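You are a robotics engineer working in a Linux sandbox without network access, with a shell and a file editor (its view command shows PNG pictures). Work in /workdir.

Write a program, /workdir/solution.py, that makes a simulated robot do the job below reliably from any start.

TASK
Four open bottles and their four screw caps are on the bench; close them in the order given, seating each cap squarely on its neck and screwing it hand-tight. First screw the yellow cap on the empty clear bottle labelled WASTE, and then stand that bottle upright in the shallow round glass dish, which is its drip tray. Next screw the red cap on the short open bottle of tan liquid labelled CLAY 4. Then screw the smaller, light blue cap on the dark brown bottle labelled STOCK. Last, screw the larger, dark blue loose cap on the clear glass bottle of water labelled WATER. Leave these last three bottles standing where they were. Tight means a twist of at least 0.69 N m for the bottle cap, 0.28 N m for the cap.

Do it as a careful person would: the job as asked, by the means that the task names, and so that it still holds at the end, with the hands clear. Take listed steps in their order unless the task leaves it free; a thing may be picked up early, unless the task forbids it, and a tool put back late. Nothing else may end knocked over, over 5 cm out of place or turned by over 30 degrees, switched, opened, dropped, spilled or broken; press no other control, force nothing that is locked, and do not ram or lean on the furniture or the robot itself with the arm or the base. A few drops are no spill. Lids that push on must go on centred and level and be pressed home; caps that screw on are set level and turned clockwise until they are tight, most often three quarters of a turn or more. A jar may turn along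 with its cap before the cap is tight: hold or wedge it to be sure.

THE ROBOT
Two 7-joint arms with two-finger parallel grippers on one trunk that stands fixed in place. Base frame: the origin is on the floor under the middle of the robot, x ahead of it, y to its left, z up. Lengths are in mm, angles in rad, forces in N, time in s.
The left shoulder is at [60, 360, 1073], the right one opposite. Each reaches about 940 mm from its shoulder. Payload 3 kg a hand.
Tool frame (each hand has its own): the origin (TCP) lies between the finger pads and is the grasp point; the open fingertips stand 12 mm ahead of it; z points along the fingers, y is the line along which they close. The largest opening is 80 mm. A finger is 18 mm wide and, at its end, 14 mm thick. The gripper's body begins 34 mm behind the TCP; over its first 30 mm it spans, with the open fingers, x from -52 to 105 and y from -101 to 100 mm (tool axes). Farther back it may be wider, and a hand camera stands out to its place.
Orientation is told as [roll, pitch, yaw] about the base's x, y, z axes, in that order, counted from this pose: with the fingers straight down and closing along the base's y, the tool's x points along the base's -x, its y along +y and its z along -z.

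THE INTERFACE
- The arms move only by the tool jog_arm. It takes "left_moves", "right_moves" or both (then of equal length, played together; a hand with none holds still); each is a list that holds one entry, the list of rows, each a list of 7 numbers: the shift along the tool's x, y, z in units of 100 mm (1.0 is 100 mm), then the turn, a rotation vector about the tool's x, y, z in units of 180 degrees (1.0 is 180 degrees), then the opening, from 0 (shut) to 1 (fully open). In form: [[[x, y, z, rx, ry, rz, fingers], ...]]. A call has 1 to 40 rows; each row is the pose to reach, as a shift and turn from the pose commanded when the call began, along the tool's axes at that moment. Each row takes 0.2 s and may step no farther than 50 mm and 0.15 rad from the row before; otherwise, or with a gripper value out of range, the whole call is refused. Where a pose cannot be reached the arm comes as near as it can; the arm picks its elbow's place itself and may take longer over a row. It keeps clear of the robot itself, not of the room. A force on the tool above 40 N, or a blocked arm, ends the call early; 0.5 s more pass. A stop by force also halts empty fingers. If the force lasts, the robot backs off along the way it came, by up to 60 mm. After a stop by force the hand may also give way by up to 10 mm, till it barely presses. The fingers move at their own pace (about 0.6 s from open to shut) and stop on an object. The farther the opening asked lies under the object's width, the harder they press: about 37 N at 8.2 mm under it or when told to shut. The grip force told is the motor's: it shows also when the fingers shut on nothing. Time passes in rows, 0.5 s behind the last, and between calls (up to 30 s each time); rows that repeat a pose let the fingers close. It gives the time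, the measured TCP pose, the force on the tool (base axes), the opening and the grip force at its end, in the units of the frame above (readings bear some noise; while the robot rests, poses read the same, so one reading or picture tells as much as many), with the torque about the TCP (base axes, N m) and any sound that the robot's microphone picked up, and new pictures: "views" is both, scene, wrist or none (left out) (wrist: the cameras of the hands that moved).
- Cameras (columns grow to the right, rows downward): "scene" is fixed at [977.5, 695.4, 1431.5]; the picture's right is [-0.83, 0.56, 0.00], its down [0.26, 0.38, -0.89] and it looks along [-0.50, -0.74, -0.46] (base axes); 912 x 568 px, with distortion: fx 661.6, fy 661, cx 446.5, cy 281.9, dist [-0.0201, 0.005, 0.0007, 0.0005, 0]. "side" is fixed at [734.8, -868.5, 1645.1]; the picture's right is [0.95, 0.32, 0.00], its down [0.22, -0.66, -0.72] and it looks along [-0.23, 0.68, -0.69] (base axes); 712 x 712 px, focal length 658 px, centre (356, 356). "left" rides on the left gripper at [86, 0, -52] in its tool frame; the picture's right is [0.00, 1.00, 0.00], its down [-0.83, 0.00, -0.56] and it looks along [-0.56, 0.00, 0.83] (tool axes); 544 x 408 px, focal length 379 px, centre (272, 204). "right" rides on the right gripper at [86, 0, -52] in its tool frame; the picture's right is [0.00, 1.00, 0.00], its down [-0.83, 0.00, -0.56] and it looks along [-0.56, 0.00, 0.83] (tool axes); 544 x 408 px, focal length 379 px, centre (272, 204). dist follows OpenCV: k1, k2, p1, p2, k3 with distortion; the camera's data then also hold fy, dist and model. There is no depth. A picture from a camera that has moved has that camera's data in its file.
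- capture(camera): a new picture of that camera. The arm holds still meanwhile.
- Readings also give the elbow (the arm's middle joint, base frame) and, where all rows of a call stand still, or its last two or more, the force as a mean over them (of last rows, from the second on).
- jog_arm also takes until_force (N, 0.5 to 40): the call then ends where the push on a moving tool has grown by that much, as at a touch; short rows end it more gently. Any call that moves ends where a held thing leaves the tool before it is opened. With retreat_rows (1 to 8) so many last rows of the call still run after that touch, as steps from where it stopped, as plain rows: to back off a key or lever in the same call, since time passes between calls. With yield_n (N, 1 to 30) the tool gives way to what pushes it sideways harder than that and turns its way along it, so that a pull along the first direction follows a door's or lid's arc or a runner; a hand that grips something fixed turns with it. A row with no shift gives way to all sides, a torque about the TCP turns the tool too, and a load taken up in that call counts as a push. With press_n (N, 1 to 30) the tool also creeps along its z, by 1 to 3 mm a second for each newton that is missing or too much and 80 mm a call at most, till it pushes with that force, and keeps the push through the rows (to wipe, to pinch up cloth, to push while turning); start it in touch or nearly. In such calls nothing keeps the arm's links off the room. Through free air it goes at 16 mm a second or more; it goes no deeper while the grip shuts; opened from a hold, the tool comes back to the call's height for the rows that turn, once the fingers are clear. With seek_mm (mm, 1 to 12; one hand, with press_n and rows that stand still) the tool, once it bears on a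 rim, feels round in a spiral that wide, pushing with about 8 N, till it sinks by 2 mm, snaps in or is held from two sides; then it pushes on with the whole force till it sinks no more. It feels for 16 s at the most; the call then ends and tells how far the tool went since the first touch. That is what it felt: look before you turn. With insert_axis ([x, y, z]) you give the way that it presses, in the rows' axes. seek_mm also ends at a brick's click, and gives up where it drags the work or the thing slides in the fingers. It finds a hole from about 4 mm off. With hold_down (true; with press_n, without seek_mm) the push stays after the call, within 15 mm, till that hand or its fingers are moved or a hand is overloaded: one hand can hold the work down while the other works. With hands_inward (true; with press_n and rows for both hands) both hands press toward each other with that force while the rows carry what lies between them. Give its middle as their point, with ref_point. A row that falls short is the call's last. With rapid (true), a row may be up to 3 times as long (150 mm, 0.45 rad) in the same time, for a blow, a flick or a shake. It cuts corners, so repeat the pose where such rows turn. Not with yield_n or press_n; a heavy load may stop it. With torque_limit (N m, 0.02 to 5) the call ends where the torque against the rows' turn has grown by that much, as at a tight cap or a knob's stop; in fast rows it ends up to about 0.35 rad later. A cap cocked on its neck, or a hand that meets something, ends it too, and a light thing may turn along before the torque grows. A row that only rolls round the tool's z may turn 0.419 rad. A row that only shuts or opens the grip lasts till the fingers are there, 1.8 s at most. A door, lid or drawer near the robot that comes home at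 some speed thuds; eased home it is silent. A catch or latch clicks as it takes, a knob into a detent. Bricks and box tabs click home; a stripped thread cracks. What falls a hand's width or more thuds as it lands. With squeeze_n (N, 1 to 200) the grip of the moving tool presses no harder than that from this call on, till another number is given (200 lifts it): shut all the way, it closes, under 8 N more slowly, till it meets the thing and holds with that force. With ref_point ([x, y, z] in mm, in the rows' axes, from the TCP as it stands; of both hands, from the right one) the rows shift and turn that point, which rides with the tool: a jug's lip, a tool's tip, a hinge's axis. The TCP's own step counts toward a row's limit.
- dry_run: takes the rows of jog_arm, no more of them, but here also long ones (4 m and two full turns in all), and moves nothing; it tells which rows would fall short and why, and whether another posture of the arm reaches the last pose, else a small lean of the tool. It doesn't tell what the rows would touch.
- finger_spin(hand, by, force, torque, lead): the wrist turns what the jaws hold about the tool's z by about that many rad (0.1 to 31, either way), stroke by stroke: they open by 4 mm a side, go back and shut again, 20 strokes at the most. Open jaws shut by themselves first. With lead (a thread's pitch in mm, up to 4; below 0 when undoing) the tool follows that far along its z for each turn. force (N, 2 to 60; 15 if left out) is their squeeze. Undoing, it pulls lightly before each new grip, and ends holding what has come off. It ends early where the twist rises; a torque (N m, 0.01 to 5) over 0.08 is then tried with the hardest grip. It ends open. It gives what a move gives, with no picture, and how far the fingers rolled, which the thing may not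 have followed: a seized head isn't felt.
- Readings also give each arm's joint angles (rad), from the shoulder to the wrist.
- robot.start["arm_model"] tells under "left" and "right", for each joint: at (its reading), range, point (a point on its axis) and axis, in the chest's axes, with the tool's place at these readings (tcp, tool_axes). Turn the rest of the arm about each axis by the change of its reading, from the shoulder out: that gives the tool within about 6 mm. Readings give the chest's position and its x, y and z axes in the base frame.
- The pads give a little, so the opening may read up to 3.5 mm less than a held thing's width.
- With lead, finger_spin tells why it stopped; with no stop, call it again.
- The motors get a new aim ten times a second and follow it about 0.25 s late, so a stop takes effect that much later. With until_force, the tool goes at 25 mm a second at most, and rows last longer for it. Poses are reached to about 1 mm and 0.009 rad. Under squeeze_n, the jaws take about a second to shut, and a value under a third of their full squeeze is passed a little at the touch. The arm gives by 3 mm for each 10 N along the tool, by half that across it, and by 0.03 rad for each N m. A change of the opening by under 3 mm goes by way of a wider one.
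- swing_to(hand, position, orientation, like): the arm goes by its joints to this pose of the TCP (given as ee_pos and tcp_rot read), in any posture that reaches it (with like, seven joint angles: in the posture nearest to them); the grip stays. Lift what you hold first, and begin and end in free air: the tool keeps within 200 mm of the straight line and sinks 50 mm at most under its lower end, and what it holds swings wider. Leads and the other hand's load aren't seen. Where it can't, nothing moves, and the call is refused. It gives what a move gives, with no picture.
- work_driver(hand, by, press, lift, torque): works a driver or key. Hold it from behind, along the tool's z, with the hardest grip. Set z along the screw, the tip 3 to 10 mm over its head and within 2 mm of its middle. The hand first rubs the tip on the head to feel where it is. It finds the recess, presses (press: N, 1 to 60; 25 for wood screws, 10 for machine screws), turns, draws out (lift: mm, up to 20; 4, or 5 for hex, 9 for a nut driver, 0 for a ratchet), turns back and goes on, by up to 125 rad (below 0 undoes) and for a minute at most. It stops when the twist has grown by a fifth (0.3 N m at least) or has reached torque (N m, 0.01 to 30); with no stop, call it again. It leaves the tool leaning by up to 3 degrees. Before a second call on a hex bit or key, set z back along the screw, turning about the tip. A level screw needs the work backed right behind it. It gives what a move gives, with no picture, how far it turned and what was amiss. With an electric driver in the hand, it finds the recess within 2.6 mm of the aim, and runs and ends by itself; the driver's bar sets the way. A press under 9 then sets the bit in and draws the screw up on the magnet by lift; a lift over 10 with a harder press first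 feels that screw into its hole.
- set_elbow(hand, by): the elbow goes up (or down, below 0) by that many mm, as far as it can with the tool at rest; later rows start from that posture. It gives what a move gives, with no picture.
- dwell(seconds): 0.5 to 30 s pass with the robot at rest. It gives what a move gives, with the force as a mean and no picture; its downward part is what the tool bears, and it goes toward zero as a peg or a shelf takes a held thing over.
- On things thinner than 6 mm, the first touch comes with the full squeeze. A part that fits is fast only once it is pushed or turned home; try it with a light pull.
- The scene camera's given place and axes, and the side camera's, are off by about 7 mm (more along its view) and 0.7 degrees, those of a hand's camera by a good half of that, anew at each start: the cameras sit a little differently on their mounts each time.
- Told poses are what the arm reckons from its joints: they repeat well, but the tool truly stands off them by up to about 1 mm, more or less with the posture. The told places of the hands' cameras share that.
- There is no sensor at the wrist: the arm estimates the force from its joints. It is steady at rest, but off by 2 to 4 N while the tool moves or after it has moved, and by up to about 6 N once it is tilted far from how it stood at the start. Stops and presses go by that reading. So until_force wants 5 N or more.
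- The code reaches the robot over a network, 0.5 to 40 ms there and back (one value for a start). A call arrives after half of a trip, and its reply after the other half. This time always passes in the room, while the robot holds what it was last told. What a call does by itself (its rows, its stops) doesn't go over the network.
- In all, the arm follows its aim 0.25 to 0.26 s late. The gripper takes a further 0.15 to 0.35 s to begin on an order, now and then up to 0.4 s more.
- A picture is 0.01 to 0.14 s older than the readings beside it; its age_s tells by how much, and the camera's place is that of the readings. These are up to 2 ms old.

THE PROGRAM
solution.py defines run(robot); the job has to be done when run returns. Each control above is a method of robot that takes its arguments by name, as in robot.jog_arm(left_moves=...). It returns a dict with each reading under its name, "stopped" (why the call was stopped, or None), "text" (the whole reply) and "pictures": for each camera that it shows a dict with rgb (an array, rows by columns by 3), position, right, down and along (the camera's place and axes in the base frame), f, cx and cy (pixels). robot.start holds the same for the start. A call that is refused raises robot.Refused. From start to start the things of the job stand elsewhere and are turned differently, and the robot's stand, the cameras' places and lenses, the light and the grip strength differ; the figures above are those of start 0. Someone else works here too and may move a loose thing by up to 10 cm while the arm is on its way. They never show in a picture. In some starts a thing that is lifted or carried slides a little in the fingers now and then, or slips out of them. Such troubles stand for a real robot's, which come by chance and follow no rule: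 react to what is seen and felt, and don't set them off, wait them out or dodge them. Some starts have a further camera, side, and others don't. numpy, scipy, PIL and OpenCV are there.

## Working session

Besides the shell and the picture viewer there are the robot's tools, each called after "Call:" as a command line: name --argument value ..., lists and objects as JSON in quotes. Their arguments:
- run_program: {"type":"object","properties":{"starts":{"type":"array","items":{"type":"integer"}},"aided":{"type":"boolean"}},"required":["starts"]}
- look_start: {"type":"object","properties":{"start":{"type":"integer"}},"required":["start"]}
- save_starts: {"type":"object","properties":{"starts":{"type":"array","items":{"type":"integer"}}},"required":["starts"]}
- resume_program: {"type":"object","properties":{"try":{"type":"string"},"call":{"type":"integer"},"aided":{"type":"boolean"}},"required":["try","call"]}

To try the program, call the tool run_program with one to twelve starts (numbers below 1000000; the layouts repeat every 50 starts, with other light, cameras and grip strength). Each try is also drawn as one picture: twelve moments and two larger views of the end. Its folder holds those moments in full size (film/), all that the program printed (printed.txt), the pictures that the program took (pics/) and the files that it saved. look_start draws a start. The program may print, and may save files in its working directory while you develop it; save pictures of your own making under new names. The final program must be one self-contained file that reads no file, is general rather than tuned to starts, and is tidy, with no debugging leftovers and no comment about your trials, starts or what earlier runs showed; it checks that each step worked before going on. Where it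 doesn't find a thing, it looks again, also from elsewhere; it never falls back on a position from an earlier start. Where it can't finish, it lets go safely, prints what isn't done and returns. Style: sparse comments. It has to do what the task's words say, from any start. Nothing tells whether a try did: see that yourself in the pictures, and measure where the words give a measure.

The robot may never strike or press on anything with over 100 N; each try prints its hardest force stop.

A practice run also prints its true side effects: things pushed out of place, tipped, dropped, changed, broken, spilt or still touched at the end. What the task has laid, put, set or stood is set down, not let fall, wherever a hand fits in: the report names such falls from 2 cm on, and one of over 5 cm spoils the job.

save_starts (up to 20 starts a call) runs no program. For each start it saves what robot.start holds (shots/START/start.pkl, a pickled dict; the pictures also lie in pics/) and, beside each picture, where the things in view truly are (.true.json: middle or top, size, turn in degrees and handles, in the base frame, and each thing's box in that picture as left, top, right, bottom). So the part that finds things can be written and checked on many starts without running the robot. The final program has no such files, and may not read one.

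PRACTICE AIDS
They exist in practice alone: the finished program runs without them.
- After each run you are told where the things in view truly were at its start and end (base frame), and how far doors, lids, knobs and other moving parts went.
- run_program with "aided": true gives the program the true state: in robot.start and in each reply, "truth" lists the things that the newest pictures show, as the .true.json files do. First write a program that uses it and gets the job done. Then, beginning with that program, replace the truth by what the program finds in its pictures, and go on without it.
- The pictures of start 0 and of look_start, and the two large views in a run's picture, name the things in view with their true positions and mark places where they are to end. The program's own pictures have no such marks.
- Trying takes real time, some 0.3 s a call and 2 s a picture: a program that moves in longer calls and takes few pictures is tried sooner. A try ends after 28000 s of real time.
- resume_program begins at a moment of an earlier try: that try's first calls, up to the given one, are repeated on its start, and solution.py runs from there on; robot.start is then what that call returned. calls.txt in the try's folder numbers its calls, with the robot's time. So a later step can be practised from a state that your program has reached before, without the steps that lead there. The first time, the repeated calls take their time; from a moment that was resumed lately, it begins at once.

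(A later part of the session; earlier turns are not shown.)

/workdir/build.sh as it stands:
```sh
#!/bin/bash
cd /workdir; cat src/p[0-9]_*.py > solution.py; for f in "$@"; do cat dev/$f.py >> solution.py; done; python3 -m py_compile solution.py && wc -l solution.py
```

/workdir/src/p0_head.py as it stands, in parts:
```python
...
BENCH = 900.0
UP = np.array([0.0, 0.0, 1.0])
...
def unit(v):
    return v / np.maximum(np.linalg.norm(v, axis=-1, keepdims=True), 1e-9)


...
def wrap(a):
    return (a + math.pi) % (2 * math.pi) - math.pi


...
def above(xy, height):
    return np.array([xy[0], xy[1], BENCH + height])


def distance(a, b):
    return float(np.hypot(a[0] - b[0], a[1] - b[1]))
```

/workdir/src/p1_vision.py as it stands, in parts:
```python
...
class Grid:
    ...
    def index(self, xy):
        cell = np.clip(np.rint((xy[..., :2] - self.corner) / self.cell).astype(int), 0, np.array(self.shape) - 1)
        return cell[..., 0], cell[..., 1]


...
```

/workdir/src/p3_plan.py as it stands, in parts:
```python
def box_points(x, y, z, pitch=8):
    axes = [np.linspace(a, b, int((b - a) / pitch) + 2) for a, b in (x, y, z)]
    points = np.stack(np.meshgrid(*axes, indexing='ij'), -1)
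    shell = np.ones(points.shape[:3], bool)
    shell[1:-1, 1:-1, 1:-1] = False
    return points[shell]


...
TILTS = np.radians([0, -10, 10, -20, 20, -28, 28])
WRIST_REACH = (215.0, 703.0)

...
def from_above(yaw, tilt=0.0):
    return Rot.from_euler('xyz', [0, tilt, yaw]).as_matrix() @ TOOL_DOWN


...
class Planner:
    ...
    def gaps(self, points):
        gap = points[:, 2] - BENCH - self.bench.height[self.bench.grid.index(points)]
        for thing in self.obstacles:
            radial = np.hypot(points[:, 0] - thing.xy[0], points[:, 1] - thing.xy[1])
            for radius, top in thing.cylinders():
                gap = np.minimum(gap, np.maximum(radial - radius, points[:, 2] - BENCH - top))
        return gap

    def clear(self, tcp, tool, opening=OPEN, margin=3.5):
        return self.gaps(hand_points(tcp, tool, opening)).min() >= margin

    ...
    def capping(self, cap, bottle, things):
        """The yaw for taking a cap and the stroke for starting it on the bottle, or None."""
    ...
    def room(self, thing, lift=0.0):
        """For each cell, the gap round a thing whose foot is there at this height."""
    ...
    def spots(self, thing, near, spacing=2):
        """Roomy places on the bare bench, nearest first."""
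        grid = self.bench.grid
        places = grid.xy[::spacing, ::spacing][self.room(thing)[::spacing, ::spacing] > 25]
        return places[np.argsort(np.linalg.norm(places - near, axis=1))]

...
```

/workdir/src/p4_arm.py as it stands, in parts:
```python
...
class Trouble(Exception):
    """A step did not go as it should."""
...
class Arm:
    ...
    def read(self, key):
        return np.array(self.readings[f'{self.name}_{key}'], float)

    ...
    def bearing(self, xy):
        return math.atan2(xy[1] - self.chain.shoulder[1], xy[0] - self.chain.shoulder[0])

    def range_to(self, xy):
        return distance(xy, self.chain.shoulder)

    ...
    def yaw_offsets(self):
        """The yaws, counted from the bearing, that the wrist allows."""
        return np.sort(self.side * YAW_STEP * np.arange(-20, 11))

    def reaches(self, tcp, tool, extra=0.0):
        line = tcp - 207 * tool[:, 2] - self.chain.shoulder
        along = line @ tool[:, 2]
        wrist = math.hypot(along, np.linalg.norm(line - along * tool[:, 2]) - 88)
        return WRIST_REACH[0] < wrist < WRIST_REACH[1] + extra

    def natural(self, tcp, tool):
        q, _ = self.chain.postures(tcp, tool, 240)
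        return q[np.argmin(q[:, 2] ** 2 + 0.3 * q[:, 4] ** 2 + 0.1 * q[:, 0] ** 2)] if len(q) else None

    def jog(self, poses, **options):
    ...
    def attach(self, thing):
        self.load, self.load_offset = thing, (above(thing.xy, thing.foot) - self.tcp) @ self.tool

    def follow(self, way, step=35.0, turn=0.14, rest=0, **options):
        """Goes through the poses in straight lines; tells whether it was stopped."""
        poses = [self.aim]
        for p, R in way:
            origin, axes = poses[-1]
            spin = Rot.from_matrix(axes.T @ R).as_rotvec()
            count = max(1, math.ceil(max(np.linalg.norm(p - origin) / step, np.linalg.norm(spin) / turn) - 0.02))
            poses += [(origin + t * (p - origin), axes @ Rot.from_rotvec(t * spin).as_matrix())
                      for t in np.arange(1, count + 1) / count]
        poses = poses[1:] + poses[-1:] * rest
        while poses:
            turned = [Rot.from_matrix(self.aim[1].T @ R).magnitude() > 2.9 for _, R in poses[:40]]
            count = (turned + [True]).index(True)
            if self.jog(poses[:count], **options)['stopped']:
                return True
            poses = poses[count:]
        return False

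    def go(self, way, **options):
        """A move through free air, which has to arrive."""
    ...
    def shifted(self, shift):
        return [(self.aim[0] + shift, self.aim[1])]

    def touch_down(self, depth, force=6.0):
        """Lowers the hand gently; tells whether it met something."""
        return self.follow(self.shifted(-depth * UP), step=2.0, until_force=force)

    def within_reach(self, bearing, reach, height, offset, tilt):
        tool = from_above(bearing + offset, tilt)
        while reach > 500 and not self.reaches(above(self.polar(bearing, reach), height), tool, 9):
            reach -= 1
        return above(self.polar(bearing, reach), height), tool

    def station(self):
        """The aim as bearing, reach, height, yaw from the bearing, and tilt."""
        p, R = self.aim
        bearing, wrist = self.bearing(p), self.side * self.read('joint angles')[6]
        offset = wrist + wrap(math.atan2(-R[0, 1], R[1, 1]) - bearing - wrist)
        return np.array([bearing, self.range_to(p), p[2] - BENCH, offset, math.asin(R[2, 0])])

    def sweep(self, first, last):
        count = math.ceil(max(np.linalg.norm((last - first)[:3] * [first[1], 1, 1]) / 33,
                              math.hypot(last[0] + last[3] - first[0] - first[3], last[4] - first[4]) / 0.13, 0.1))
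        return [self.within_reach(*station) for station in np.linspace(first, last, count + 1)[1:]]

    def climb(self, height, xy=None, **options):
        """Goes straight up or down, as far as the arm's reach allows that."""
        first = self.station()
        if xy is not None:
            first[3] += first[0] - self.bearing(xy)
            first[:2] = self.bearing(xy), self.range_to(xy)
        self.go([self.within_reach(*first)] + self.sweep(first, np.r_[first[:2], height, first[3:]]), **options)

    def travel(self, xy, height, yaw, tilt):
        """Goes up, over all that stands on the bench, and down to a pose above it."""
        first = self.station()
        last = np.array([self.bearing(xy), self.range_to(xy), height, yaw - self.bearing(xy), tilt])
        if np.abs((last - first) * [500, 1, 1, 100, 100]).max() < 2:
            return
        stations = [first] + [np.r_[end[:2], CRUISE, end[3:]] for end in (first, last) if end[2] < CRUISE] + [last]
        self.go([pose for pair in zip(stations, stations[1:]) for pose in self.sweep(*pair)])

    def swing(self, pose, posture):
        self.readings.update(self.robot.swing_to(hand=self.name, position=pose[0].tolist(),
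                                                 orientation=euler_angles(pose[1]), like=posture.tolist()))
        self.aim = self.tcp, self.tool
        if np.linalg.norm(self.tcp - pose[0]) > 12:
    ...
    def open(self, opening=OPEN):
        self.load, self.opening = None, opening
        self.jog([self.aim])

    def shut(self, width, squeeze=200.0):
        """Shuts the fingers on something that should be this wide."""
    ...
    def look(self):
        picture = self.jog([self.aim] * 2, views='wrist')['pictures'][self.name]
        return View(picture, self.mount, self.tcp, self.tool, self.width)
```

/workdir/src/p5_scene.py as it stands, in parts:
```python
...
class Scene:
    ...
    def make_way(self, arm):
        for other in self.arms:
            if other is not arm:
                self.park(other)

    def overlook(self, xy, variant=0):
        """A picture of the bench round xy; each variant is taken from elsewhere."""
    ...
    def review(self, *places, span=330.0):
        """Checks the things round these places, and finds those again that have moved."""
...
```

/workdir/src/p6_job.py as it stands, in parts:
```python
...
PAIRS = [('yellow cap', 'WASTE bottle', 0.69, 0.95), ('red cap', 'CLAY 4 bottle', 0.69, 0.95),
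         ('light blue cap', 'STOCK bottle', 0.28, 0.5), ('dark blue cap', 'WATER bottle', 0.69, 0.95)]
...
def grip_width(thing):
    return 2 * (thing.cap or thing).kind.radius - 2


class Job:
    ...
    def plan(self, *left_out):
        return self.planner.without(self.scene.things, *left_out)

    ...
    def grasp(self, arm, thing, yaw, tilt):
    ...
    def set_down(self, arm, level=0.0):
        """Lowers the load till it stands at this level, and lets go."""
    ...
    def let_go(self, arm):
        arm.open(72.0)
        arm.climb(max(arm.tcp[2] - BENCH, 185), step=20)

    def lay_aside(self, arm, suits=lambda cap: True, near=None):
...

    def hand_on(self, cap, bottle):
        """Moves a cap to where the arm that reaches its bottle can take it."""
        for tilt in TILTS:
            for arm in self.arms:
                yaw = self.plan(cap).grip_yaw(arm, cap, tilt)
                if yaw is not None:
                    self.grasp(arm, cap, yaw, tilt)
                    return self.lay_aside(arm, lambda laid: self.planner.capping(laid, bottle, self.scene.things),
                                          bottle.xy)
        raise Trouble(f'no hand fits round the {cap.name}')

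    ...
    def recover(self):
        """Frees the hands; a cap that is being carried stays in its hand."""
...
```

View /workdir/v/m.png

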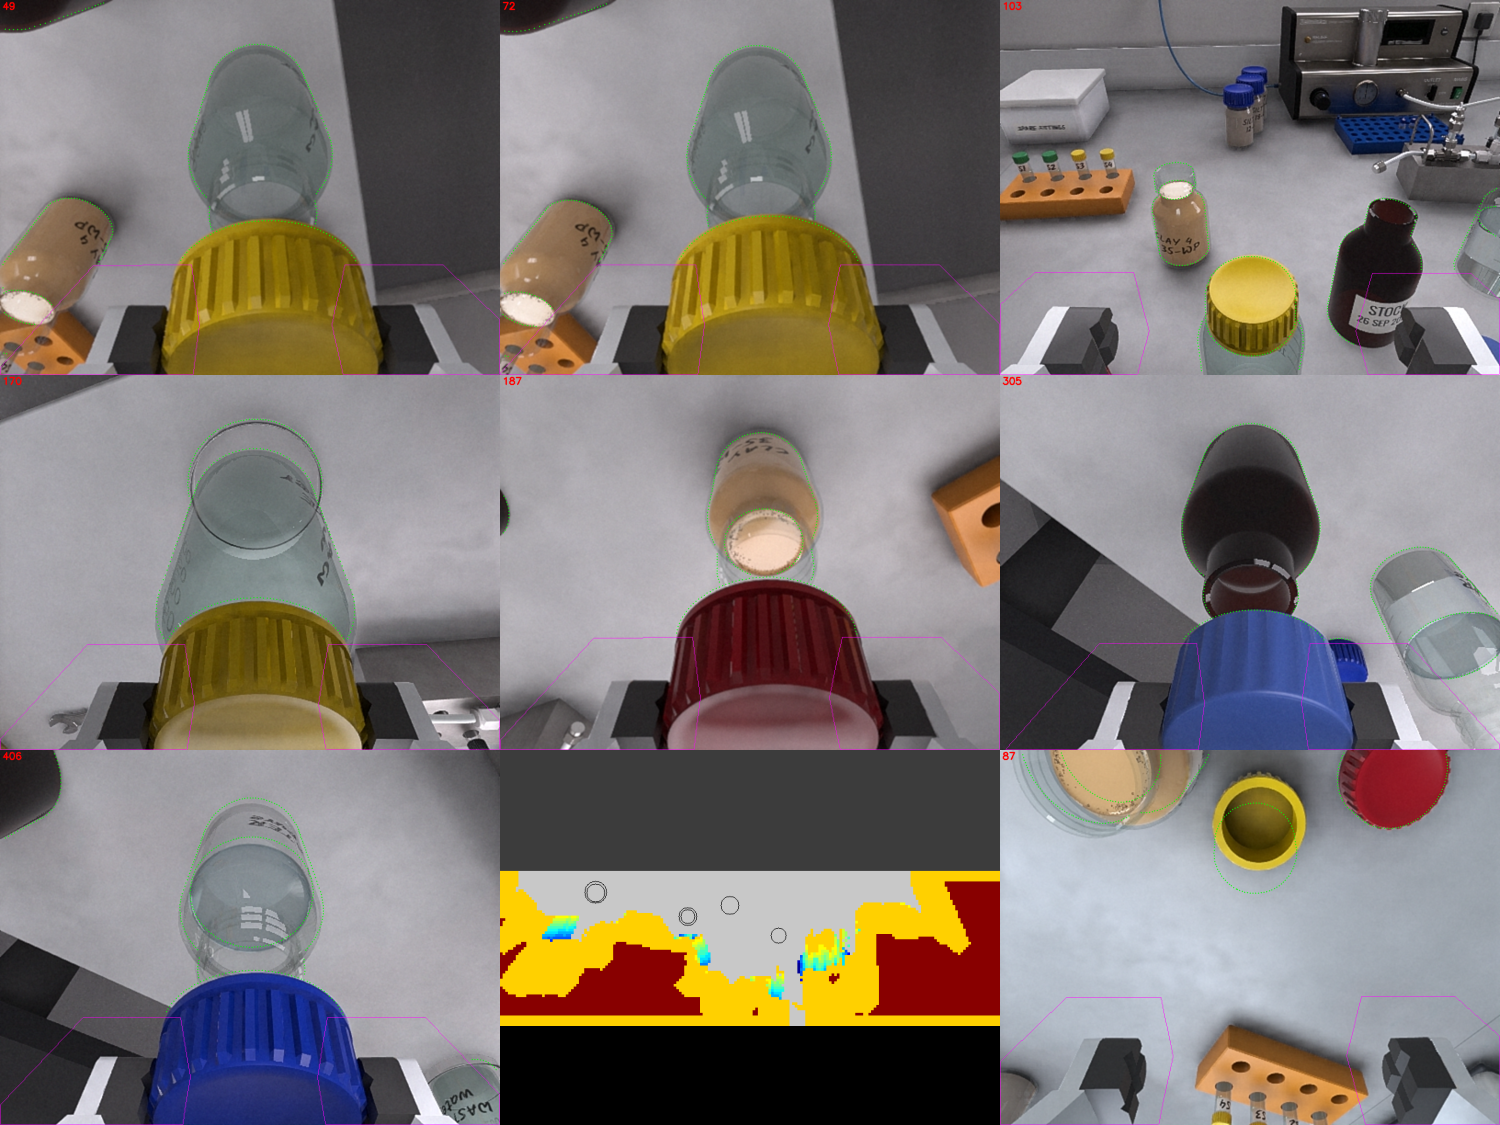

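```bash
cd /workdir && python3 - <<'E'
s=open('src/p3_plan.py').read()
s=s.replace("WRIST_REACH =","TUMBLE = np.radians([-35, 55])\nWRIST_REACH =")
s+='''
    def ferry(self, arm, goal, yaw, height):
        """Poses that bring the cap in the hand to the goal over bare bench, no higher than need be."""
        cap = arm.load
        _, _, level, offset, tilt = arm.station()
        path = self.path(arm.tcp[:2], goal, np.maximum(self.room(cap) - 15, 5))
        offsets = np.linspace(offset, yaw - arm.bearing(goal), len(path))
        load = box_points((-28, 28), (-28, 28), (-30, -29))
        level, way = level + 20, []
        for k, (xy, offset) in enumerate(zip(path, offsets)):
            while level < max(height, 195):
                tcp, tool = above(xy, level), from_above(arm.bearing(xy) + offset, tilt)
                if self.clear(tcp, tool, arm.width, 14) and self.gaps(tcp + load).min() > 10:
                    break
                level += 10
            way += [arm.within_reach(arm.bearing(path[j]), arm.range_to(path[j]), level, offsets[j], tilt)
                    for j in (max(k - 1, 0), k)]
        return way + [arm.within_reach(arm.bearing(goal), arm.range_to(goal), max(height, level), offsets[-1], tilt)]

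    def fallen_grip(self, tcp, axis):
        """Arm, yaw and tilt for taking a cap across its axis, or None."""
        for tilt in np.r_[TILTS, -0.6, 0.7]:
            for arm in sorted(self.arms, key=lambda arm: arm.range_to(tcp)):
                offsets = arm.yaw_offsets()
                if abs(axis[2]) < 0.99:
                    first = (math.atan2(axis[1], axis[0]) - arm.bearing(tcp) - offsets[0]) % math.pi
                    offsets = np.arange(offsets[0] + first, offsets[-1], math.pi)
                for yaw in arm.bearing(tcp) + np.array(sorted(offsets, key=abs)):
                    if arm.reaches(tcp + 100 * UP, from_above(yaw, tilt)) and self.clear(tcp, from_above(yaw, tilt)):
                        return arm, yaw, tilt
        return None

    def tumbling_spot(self, arm, cap):
        """A place and a yaw at which the hand can tilt through a right angle close to the bench."""
        for xy in self.spots(cap, cap.xy):
            yaw = arm.bearing(xy) - arm.side * math.pi
            poses = [(above(xy, 24), from_above(yaw, tilt)) for tilt in np.linspace(*TUMBLE, 5)]
            if all(arm.reaches(p + 80 * UP, R) and self.clear(p, R) and arm.natural(p, R) is not None
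                   for p, R in poses):
                return xy, yaw
        return None
'''
open('src/p3_plan.py','w').write(s)

s=open('src/p4_arm.py').read()
old=s[s.index("        poses = [self.aim]\n"):s.index("        while poses:")]
new='''        places, tools = (np.array(part) for part in zip(self.aim, *way))
        spins = Rot.from_matrix(tools[:-1].transpose(0, 2, 1) @ tools[1:]).as_rotvec()
        shifts = np.diff(places, axis=0)
        rows = np.maximum(np.linalg.norm(shifts, axis=1) / step, np.linalg.norm(spins, axis=1) / turn)
        clock = np.r_[0, np.cumsum(rows + 1e-6)]
        poses = []
        for t in np.interp(np.linspace(0, clock[-1], max(1, math.ceil(clock[-1] - 0.02)) + 1)[1:], clock,
                           np.arange(len(clock))):
            k = min(int(t), len(way) - 1)
            poses.append((places[k] + (t - k) * shifts[k], tools[k] @ Rot.from_rotvec((t - k) * spins[k]).as_matrix()))
        poses += poses[-1:] * rest
'''
s=s.replace(old,new).replace("step=35.0, turn=0.14, rest=0","step=45.0, turn=0.145, rest=0")
s=s.replace("""        self.go([pose for pair in zip(stations, stations[1:]) for pose in self.sweep(*pair)])
""","""        self.go([pose for pair in zip(stations, stations[1:]) for pose in self.sweep(*pair)])

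    def lean(self, tilt):
        first = self.station()
        self.go(self.sweep(first, np.r_[first[:4], tilt]), turn=0.1)
""")
s=s.replace("""        self.load, self.opening = None, opening
        self.jog([self.aim])
""","""        self.load, self.opening = None, opening
        if self.width < opening - 3:
            self.jog([self.aim])
""")
open('src/p4_arm.py','w').write(s)

s=open('src/p6_job.py').read()
s=s.replace("""    def hand_on(self, cap, bottle):""",'''    def set_upright(self, cap, centre, axis):
        """Rights a fallen cap by quarter turns about the fingers' closing line."""
        def grip_point():
            return centre + axis * (cap.kind.height / 2 - 2) * (1 if axis[2] > -0.3 else -1)

        grip = self.plan(cap).fallen_grip(grip_point(), axis)
        spot = grip and self.planner.tumbling_spot(grip[0], cap)
        if not spot:
            raise Trouble(f'no hand can right the {cap.name}')
        arm, yaw, tilt = grip
        self.scene.make_way(arm)
        arm.open()
        arm.travel(grip_point(), 185, yaw, tilt)
        arm.climb(grip_point()[2] - BENCH, grip_point(), until_force=9)
        for quarter in range(3):
            arm.shut(grip_width(cap))
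            arm.attach(cap)
            centre, axis = (centre - arm.tcp) @ arm.tool * [1, 0, 1], unit(axis @ arm.tool * [1, 0, 1])
            if not quarter:
                arm.go(self.plan(cap).ferry(arm, *spot, 55), step=25)
            arm.climb(55, spot[0])
            lean = wrap(math.atan2(-axis[0], -axis[2]) + TUMBLE.mean())
            rest = round(lean / (math.pi / 2))
            arm.lean(TUMBLE.mean() + rest * math.pi / 2 - lean)
            arm.touch_down(38)
            centre, axis = arm.tcp + arm.tool @ centre, arm.tool @ axis
            arm.open(grip_width(cap) + 10)
            arm.follow(arm.shifted(3 * UP))
            if not rest:
                break
            arm.lean(TUMBLE[int(rest > 0)])
            arm.follow(arm.shifted(grip_point() - arm.tcp), step=8)
        arm.open()
        arm.climb(60)
        arm.lean(0.0)
        self.let_go(arm)
        cap.xy, cap.foot = centre[:2], 0.0

    def hand_on(self, cap, bottle):''')
s=s.replace("""        arm.climb(max(arm.tcp[2] - BENCH, 185), step=20)
""","""        if arm.tcp[2] < BENCH + 180:
            arm.climb(185, step=25)
""")
open('src/p6_job.py','w').write(s)
E
cat > dev/e5.py <<'E'


def _steps(self):
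    yield 'find', self.scene.survey
    named = self.scene.named
    def cycle(cap, bottle):
        self.scene.review(cap.xy, span=10)
        if any(a.load for a in self.arms): return
        yaw, stroke = self.planner.capping(cap, bottle, self.scene.things); arm = stroke.arm
        home = cap.xy
        self.grasp(arm, cap, yaw, stroke.tilt); arm.look()
        way = self.plan(cap).ferry(arm, bottle.xy, arm.bearing(bottle.xy) + 0.6, 195)
        arm.go(way, step=25); arm.look()
        arm.go(way[::-1], step=25); arm.look()
        self.set_down(arm)
    def safe(fn, *a):
        try: fn(*a)
        except Trouble as e:
            self.recover()
            for k in range(3): self.scene.overlook(a[0].xy, k)
            if 'slipped' in str(e): self.scene.things.remove(a[0])
    for c, b, *_ in PAIRS: yield 'cycle', safe, cycle, named[c], named[b]
    def flip(cap):
        if cap not in self.scene.things: return
        self.set_upright(cap, above(cap.xy, cap.kind.height / 2), -UP)
        arm = min(self.arms, key=lambda a: distance(a.tcp, cap.xy)); arm.look()
        self.scene.overlook(cap.xy, 0)
    yield 'flip', safe, flip, named[PAIRS[int(abs(self.robot.start['left_ee_pos'][0]) * 10) % 4][0]]
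Job.steps = _steps
E
./build.sh dbg e5
```

```text
1608 solution.py
```

Call:
run_program --starts '[0,2,3,4,5,6,7,8,9,10]' --aided true

```text
start 0: the program ran to its end; ended at 252 s after 117 calls; force stops 0; side effects: none; picture: runs/009_start0/film.png
truly, at the start (base frame, mm): waste bottle middle [582.0, 72.0, 970.0], turned -176.0 degrees; petri dish middle [639.0, -504.0, 907.0], turned -153.0 degrees; sample bottle middle [680.0, 145.0, 957.0], turned -172.0 degrees; lab bottle middle [681.0, 27.0, 968.0], turned 8.0 degrees; water bottle middle [766.0, -96.0, 970.0], turned -94.0 degrees; bottle cap middle [630.0, 280.0, 915.0], turned -90.0 degrees; bottle cap middle [620.0, -180.0, 913.0], turned -90.0 degrees; bottle cap middle [700.0, 360.0, 913.0], turned -90.0 degrees; cap middle [620.0, -60.0, 913.0], turned -90.0 degrees; medium capillary tube middle [900.0, -230.0, 1072.0]; long capillary tube middle [873.0, -346.0, 1072.0]; green capillary tube middle [884.0, -293.0, 1037.0]
truly, at the end (base frame, mm): waste bottle middle [582.0, 72.0, 970.0], turned -176.0 degrees; petri dish middle [639.0, -504.0, 907.0], turned -153.0 degrees; sample bottle middle [680.0, 145.0, 957.0], turned -172.0 degrees; lab bottle middle [681.0, 27.0, 968.0], turned 8.0 degrees; water bottle middle [766.0, -96.0, 970.0], turned -94.0 degrees
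truly, parts that move: centrifuge mains switch turns from -12 (shut) to 12 (open) degrees: -12 at the start, -12 to -12 on the way, -12 at the end
!! 105 set_upright no hand can right the dark blue cap
All four bottles are closed.
real 309 s, cpu 11 s, calls 117, views 39

start 2: the program ran to its end; ended at 252 s after 118 calls; force stops 0; side effects: none; picture: runs/009_start2/film.png
truly, at the start (base frame, mm): waste bottle middle [587.0, 4.0, 970.0], turned 16.0 degrees; petri dish middle [695.0, -542.0, 907.0], turned 50.0 degrees; sample bottle middle [770.0, 150.0, 957.0], turned -90.0 degrees; lab bottle middle [785.0, 52.0, 968.0], turned -178.0 degrees; water bottle middle [701.0, -208.0, 970.0], turned -80.0 degrees; bottle cap middle [620.0, -230.0, 913.0], turned -90.0 degrees; cap middle [620.0, -110.0, 913.0], turned -90.0 degrees; bottle cap middle [630.0, 230.0, 915.0], turned -90.0 degrees; bottle cap middle [700.0, 310.0, 913.0], turned -90.0 degrees; long capillary tube middle [873.0, -396.0, 1072.0]; medium capillary tube middle [900.0, -280.0, 1072.0]; green capillary tube middle [884.0, -343.0, 1037.0]; gas manifold middle [871.0, -265.0, 994.0], turned -90.0 degrees; vial head middle [911.0, -297.0, 1000.0], turned -90.0 degrees; vial head middle [897.0, -357.0, 995.0], turned -90.0 degrees; vial head middle [919.0, -233.0, 998.0], turned -90.0 degrees
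truly, at the end (base frame, mm): waste bottle middle [587.0, 4.0, 970.0], turned 16.0 degrees; petri dish middle [695.0, -542.0, 907.0], turned 50.0 degrees; sample bottle middle [770.0, 150.0, 957.0], turned -90.0 degrees; lab bottle middle [785.0, 52.0, 968.0], turned -178.0 degrees; water bottle middle [701.0, -208.0, 970.0], turned -80.0 degrees
truly, parts that move: centrifuge mains switch turns from -12 (shut) to 12 (open) degrees: -12 at the start, -12 to -12 on the way, -12 at the end; top drawer slides from 0 (shut) to 475 (open) mm: 0 at the start, 0 to 0 on the way, 0 at the end
!! 106 set_upright no hand can right the light blue cap
All four bottles are closed.
real 298 s, cpu 10 s, calls 118, views 39

start 3: the program ran to its end; ended at 238 s after 113 calls; force stops 0; side effects: none; picture: runs/009_start3/film.png
truly, at the start (base frame, mm): waste bottle middle [656.0, 136.0, 970.0], turned -172.0 degrees; petri dish middle [613.0, -544.0, 907.0], turned 124.0 degrees; sample bottle middle [749.0, 102.0, 957.0], turned 3.0 degrees; lab bottle middle [707.0, -15.0, 968.0], turned -173.0 degrees; water bottle middle [727.0, -188.0, 970.0], turned 11.0 degrees; bottle cap middle [620.0, -230.0, 913.0], turned -90.0 degrees; bottle cap middle [630.0, 230.0, 915.0], turned -90.0 degrees; long capillary tube middle [873.0, -396.0, 1072.0]; bottle cap middle [700.0, 310.0, 913.0], turned -90.0 degrees; medium capillary tube middle [900.0, -280.0, 1072.0]; green capillary tube middle [884.0, -343.0, 1037.0]; cap middle [620.0, -110.0, 913.0], turned -90.0 degrees; gas manifold middle [871.0, -265.0, 994.0], turned -90.0 degrees; vial head middle [897.0, -357.0, 995.0], turned -90.0 degrees; vial head middle [886.0, -418.0, 995.0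], turned -90.0 degrees; vial head middle [911.0, -297.0, 1000.0], turned -90.0 degrees
truly, at the end (base frame, mm): waste bottle middle [656.0, 136.0, 970.0], turned -172.0 degrees; petri dish middle [613.0, -544.0, 907.0], turned 124.0 degrees; sample bottle middle [749.0, 102.0, 957.0], turned 3.0 degrees; lab bottle middle [707.0, -15.0, 968.0], turned -173.0 degrees; water bottle middle [727.0, -188.0, 970.0], turned 11.0 degrees
truly, parts that move: centrifuge mains switch turns from -12 (shut) to 12 (open) degrees: -12 at the start, -12 to -12 on the way, -12 at the end; top drawer slides from 0 (shut) to 475 (open) mm: 0 at the start, 0 to 0 on the way, 0 at the end
!! 98 set_upright no hand can right the dark blue cap
All four bottles are closed.
real 299 s, cpu 11 s, calls 113, views 39

start 4: the program ran to its end; ended at 236 s after 109 calls; force stops 0; side effects: none; picture: runs/009_start4/film.png
truly, at the start (base frame, mm): waste bottle middle [658.0, 177.0, 970.0], turned 102.0 degrees; petri dish middle [624.0, -310.0, 907.0], turned -105.0 degrees; sample bottle middle [787.0, 195.0, 957.0], turned 119.0 degrees; lab bottle middle [740.0, 15.0, 968.0], turned 27.0 degrees; water bottle middle [753.0, -89.0, 970.0], turned -100.0 degrees; long capillary tube middle [873.0, -346.0, 1072.0]; medium capillary tube middle [900.0, -230.0, 1072.0]; bottle cap middle [620.0, -180.0, 913.0], turned -90.0 degrees; bottle cap middle [630.0, 280.0, 915.0], turned -90.0 degrees; green capillary tube middle [884.0, -293.0, 1037.0]; gas manifold middle [871.0, -215.0, 994.0], turned -90.0 degrees; cap middle [620.0, -60.0, 913.0], turned -90.0 degrees; vial head middle [911.0, -247.0, 1000.0], turned -90.0 degrees; vial head middle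 [897.0, -307.0, 995.0], turned -90.0 degrees; vial head middle [919.0, -183.0, 998.0], turned -90.0 degrees; vial head middle [886.0, -368.0, 995.0], turned -90.0 degrees
truly, at the end (base frame, mm): waste bottle middle [658.0, 177.0, 970.0], turned 102.0 degrees; petri dish middle [624.0, -310.0, 907.0], turned -105.0 degrees; sample bottle middle [787.0, 195.0, 957.0], turned 119.0 degrees; lab bottle middle [740.0, 15.0, 968.0], turned 27.0 degrees; water bottle middle [753.0, -89.0, 970.0], turned -100.0 degrees
truly, parts that move: centrifuge mains switch turns from -12 (shut) to 12 (open) degrees: -12 at the start, -12 to -12 on the way, -12 at the end; top drawer slides from 0 (shut) to 475 (open) mm: 0 at the start, 0 to 0 on the way, 0 at the end; centrifuge stop button slides from 0 (shut) to 3 (open) mm: -0 at the start, -0 to -0 on the way, -0 at the end
!! 100 set_upright no hand can right the red cap
All four bottles are closed.
real 291 s, cpu 11 s, calls 109, views 39

start 5: the program ran to its end; ended at 239 s after 112 calls; force stops 0; side effects: none; picture: runs/009_start5/film.png
truly, at the start (base frame, mm): waste bottle middle [645.0, 111.0, 970.0], turned -162.0 degrees; petri dish middle [703.0, -551.0, 907.0], turned 54.0 degrees; sample bottle middle [766.0, 97.0, 957.0], turned 8.0 degrees; lab bottle middle [633.0, -24.0, 968.0], turned 110.0 degrees; water bottle middle [660.0, -364.0, 970.0], turned -148.0 degrees; bottle cap middle [630.0, 230.0, 915.0], turned -90.0 degrees; bottle cap middle [700.0, 310.0, 913.0], turned -90.0 degrees; tube cap middle [939.0, 270.0, 966.0], turned -90.0 degrees; tube cap middle [939.0, 310.0, 966.0], turned -90.0 degrees; tube cap middle [939.0, 350.0, 966.0], turned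 -90.0 degrees; bottle cap middle [620.0, -230.0, 913.0], turned -90.0 degrees; sample tube middle [939.0, 270.0, 936.0], turned -90.0 degrees; sample tube middle [939.0, 310.0, 936.0], turned -90.0 degrees; tube stand middle [920.0, 330.0, 915.0], turned -90.0 degrees; tube cap middle [939.0, 390.0, 966.0], turned -90.0 degrees; sample tube middle [939.0, 350.0, 936.0], turned -90.0 degrees
truly, at the end (base frame, mm): waste bottle middle [645.0, 111.0, 970.0], turned -162.0 degrees; petri dish middle [703.0, -551.0, 907.0], turned 54.0 degrees; sample bottle middle [766.0, 97.0, 957.0], turned 8.0 degrees; lab bottle middle [633.0, -24.0, 968.0], turned 110.0 degrees; water bottle middle [660.0, -364.0, 970.0], turned -148.0 degrees
truly, parts that move: centrifuge mains switch turns from -12 (shut) to 12 (open) degrees: -12 at the start, -12 to -12 on the way, -12 at the end; top drawer slides from 0 (shut) to 475 (open) mm: 0 at the start, 0 to 0 on the way, 0 at the end
!! 98 set_upright no hand can right the dark blue cap
All four bottles are closed.
real 292 s, cpu 11 s, calls 112, views 39

start 6: the program ran to its end; ended at 260 s after 121 calls; force stops 0; side effects: none; picture: runs/009_start6/film.png
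truly, at the start (base frame, mm): waste bottle middle [642.0, 41.0, 970.0], turned 55.0 degrees; petri dish middle [731.0, -481.0, 907.0], turned -114.0 degrees; sample bottle middle [840.0, 135.0, 957.0], turned 77.0 degrees; lab bottle middle [750.0, -23.0, 968.0], turned -22.0 degrees; water bottle middle [816.0, -144.0, 970.0], turned -86.0 degrees; bottle cap middle [680.0, 230.0, 915.0], turned -90.0 degrees; bottle cap middle [750.0, 310.0, 913.0], turned -90.0 degrees; bottle cap middle [670.0, -230.0, 913.0], turned -90.0 degrees; cap middle [670.0, -110.0, 913.0], turned -90.0 degrees
truly, at the end (base frame, mm): waste bottle middle [642.0, 41.0, 970.0], turned 55.0 degrees; petri dish middle [731.0, -481.0, 907.0], turned -114.0 degrees; sample bottle middle [840.0, 135.0, 957.0], turned 77.0 degrees; lab bottle middle [750.0, -23.0, 968.0], turned -22.0 degrees; water bottle middle [816.0, -144.0, 970.0], turned -86.0 degrees; bottle cap middle [673.0, 560.0, 915.0], turned -67.0 degrees
truly, parts that move: centrifuge mains switch turns from -12 (shut) to 12 (open) degrees: -12 at the start, -12 to -12 on the way, -12 at the end; centrifuge lid turns from 0 (shut) to 100 (open) degrees: -0 at the start, -0 to -0 on the way, -0 at the end; top drawer slides from 0 (shut) to 475 (open) mm: 0 at the start, 0 to 0 on the way, 0 at the end; notebook cover turns from 0 (shut) to 175 (open) degrees: -0 at the start, -0 to -0 on the way, -0 at the end
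!! 107 set_upright the left hand did not get through
!! 108 recover the left hand did not get through
!! 109 recover the left hand did not get through
!! 110 recover the left hand did not get through
!! 111 recover the left hand did not get through
!! 112 recover the left hand did not get through
!! 113 recover the left hand did not get through
Stopped: the left hand did not get through.
Not done: flip
real 318 s, cpu 10 s, calls 121, views 36

start 7: the program ran to its end; ended at 242 s after 110 calls; force stops 0; side effects: none; picture: runs/009_start7/film.png
truly, at the start (base frame, mm): waste bottle middle [542.0, -36.0, 970.0], turned 178.0 degrees; petri dish middle [655.0, -507.0, 907.0], turned -177.0 degrees; sample bottle middle [632.0, 81.0, 957.0], turned -120.0 degrees; lab bottle middle [728.0, -6.0, 968.0], turned -88.0 degrees; water bottle middle [663.0, -144.0, 970.0], turned -29.0 degrees; bottle cap middle [570.0, -280.0, 913.0], turned -90.0 degrees; bottle cap middle [580.0, 180.0, 915.0], turned -90.0 degrees; cap middle [570.0, -160.0, 913.0], turned -90.0 degrees; bottle cap middle [650.0, 260.0, 913.0], turned -90.0 degrees; medium capillary tube middle [850.0, -330.0, 1072.0]; long capillary tube middle [823.0, -446.0, 1072.0]; green capillary tube middle [834.0, -393.0, 1037.0]
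truly, at the end (base frame, mm): waste bottle middle [542.0, -36.0, 970.0], turned 178.0 degrees; petri dish middle [655.0, -507.0, 907.0], turned -177.0 degrees; sample bottle middle [632.0, 81.0, 957.0], turned -120.0 degrees; lab bottle middle [728.0, -6.0, 968.0], turned -88.0 degrees; water bottle middle [663.0, -144.0, 970.0], turned -29.0 degrees
truly, parts that move: centrifuge mains switch turns from -12 (shut) to 12 (open) degrees: -12 at the start, -12 to -12 on the way, -12 at the end; centrifuge lid turns from 0 (shut) to 100 (open) degrees: -0 at the start, -0 to -0 on the way, -0 at the end; centrifuge stop button slides from 0 (shut) to 3 (open) mm: -0 at the start, -0 to -0 on the way, -0 at the end; centrifuge start button slides from 0 (shut) to 3 (open) mm: -0 at the start, -0 to -0 on the way, -0 at the end; top drawer slides from 0 (shut) to 475 (open) mm: 0 at the start, 0 to 0 on the way, 0 at the end
!! 98 set_upright no hand can right the light blue cap
All four bottles are closed.
real 304 s, cpu 11 s, calls 110, views 39

start 8: the program ran to its end; ended at 239 s after 111 calls; force stops 0; side effects: none; picture: runs/009_start8/film.png
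truly, at the start (base frame, mm): waste bottle middle [590.0, 120.0, 970.0], turned -8.0 degrees; petri dish middle [616.0, -516.0, 907.0], turned 105.0 degrees; sample bottle middle [720.0, 200.0, 957.0], turned -90.0 degrees; lab bottle middle [720.0, 86.0, 968.0], turned 72.0 degrees; water bottle middle [718.0, -22.0, 970.0], turned 101.0 degrees; bottle cap middle [570.0, -180.0, 913.0], turned -90.0 degrees; bottle cap middle [580.0, 280.0, 915.0], turned -90.0 degrees; bottle cap middle [650.0, 360.0, 913.0], turned -90.0 degrees; cap middle [570.0, -60.0, 913.0], turned -90.0 degrees; medium capillary tube middle [850.0, -230.0, 1072.0]; long capillary tube middle [823.0, -346.0, 1072.0]; green capillary tube middle [834.0, -293.0, 1037.0]; gas manifold middle [821.0, -215.0, 994.0], turned -90.0 degrees; vial head middle [861.0, -247.0, 1000.0], turned -90.0 degrees; vial head middle [847.0, -307.0, 995.0], turned -90.0 degrees; tube cap middle [889.0, 320.0, 966.0], turned -90.0 degrees
truly, at the end (base frame, mm): waste bottle middle [590.0, 120.0, 970.0], turned -8.0 degrees; petri dish middle [616.0, -516.0, 907.0], turned 105.0 degrees; sample bottle middle [720.0, 200.0, 957.0], turned -90.0 degrees; lab bottle middle [720.0, 86.0, 968.0], turned 72.0 degrees; water bottle middle [718.0, -22.0, 970.0], turned 101.0 degrees
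truly, parts that move: centrifuge mains switch turns from -12 (shut) to 12 (open) degrees: -12 at the start, -12 to -12 on the way, -12 at the end; top drawer slides from 0 (shut) to 475 (open) mm: 0 at the start, 0 to 0 on the way, 0 at the end; centrifuge stop button slides from 0 (shut) to 3 (open) mm: -0 at the start, -0 to -0 on the way, -0 at the end; centrifuge lid turns from 0 (shut) to 100 (open) degrees: -0 at the start, -0 to -0 on the way, -0 at the end; centrifuge start button slides from 0 (shut) to 3 (open) mm: -0 at the start, -0 to -0 on the way, -0 at the end
!! 101 set_upright no hand can right the yellow cap
All four bottles are closed.
real 295 s, cpu 11 s, calls 111, views 39

start 9: the program ran to its end; ended at 277 s after 133 calls; force stops 0; side effects: none; picture: runs/009_start9/film.png
truly, at the start (base frame, mm): waste bottle middle [654.0, -19.0, 970.0], turned 142.0 degrees; petri dish middle [674.0, -568.0, 907.0], turned -172.0 degrees; sample bottle middle [643.0, 153.0, 957.0], turned -4.0 degrees; lab bottle middle [707.0, -134.0, 968.0], turned 157.0 degrees; water bottle middle [650.0, -321.0, 970.0], turned 150.0 degrees; bottle cap middle [570.0, -230.0, 913.0], turned -90.0 degrees; long capillary tube middle [823.0, -396.0, 1072.0]; cap middle [570.0, -110.0, 913.0], turned -90.0 degrees; medium capillary tube middle [850.0, -280.0, 1072.0]; green capillary tube middle [834.0, -343.0, 1037.0]; bottle cap middle [580.0, 230.0, 915.0], turned -90.0 degrees; gas manifold middle [821.0, -265.0, 994.0], turned -90.0 degrees; bottle cap middle [650.0, 310.0, 913.0], turned -90.0 degrees; vial head middle [847.0, -357.0, 995.0], turned -90.0 degrees; vial head middle [861.0, -297.0, 1000.0], turned -90.0 degrees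; vial head middle [836.0, -418.0, 995.0], turned -90.0 degrees
truly, at the end (base frame, mm): 
truly, parts that move: centrifuge mains switch turns from -12 (shut) to 12 (open) degrees: -12 at the start, -12 to -12 on the way, -12 at the end; centrifuge stop button slides from 0 (shut) to 3 (open) mm: -0 at the start, -0 to -0 on the way, -0 at the end; centrifuge start button slides from 0 (shut) to 3 (open) mm: -0 at the start, -0 to -0 on the way, -0 at the end; top drawer slides from 0 (shut) to 475 (open) mm: 0 at the start, 0 to 0 on the way, 0 at the end
All four bottles are closed.
real 350 s, cpu 11 s, calls 133, views 38

start 10: the program ran to its end; ended at 284 s after 125 calls; force stops 0; side effects: none; picture: runs/009_start10/film.png
truly, at the start (base frame, mm): waste bottle middle [343.0, 461.0, 970.0], turned 88.0 degrees; petri dish middle [673.0, 136.0, 907.0], turned -32.0 degrees; sample bottle middle [393.0, 632.0, 957.0], turned 52.0 degrees; lab bottle middle [522.0, 515.0, 968.0], turned -51.0 degrees; water bottle middle [590.0, 323.0, 970.0], turned -135.0 degrees; cap middle [445.0, 361.0, 913.0], turned -45.0 degrees; bottle cap middle [212.0, 608.0, 915.0], turned -45.0 degrees; bottle cap middle [530.0, 276.0, 913.0], turned -45.0 degrees; bottle cap middle [205.0, 714.0, 913.0], turned -45.0 degrees
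truly, at the end (base frame, mm): waste bottle middle [343.0, 461.0, 970.0], turned 88.0 degrees; petri dish middle [673.0, 136.0, 907.0], turned -32.0 degrees; sample bottle middle [393.0, 632.0, 957.0], turned 52.0 degrees; lab bottle middle [522.0, 515.0, 968.0], turned -51.0 degrees; water bottle middle [590.0, 323.0, 970.0], turned -135.0 degrees; bottle cap middle [204.0, 713.0, 913.0], turned -44.0 degrees; centrifuge mains switch middle [113.0, 941.0, 941.0], turned to -12.0 degrees (shut -12.0, open 12.0); centrifuge lid middle [142.0, 1104.0, 1063.0], turned to -0.0 degrees (shut 0.0, open 100.0); tube cap middle [317.0, 940.0, 966.0], turned -45.0 degrees; tube cap middle [345.0, 912.0, 966.0], turned -45.0 degrees; tube cap middle [374.0, 883.0, 966.0], turned -45.0 degrees; tube cap middle [402.0, 855.0, 966.0], turned -45.0 degrees; bottle cap middle [212.0, 609.0, 915.0], turned -44.0 degrees; sample tube middle [317.0, 940.0, 936.0], turned -45.0 degrees; sample tube middle [345.0, 912.0, 936.0], turned -45.0 degrees; sample tube middle [374.0, 883.0, 936.0], turned -45.0 degrees
truly, parts that move: centrifuge mains switch turns from -12 (shut) to 12 (open) degrees: -12 at the start, -12 to -12 on the way, -12 at the end; centrifuge lid turns from 0 (shut) to 100 (open) degrees: -0 at the start, -0 to -0 on the way, -0 at the end
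!! 109 set_upright no hand can right the light blue cap
All four bottles are closed.
real 340 s, cpu 19 s, calls 125, views 43
```

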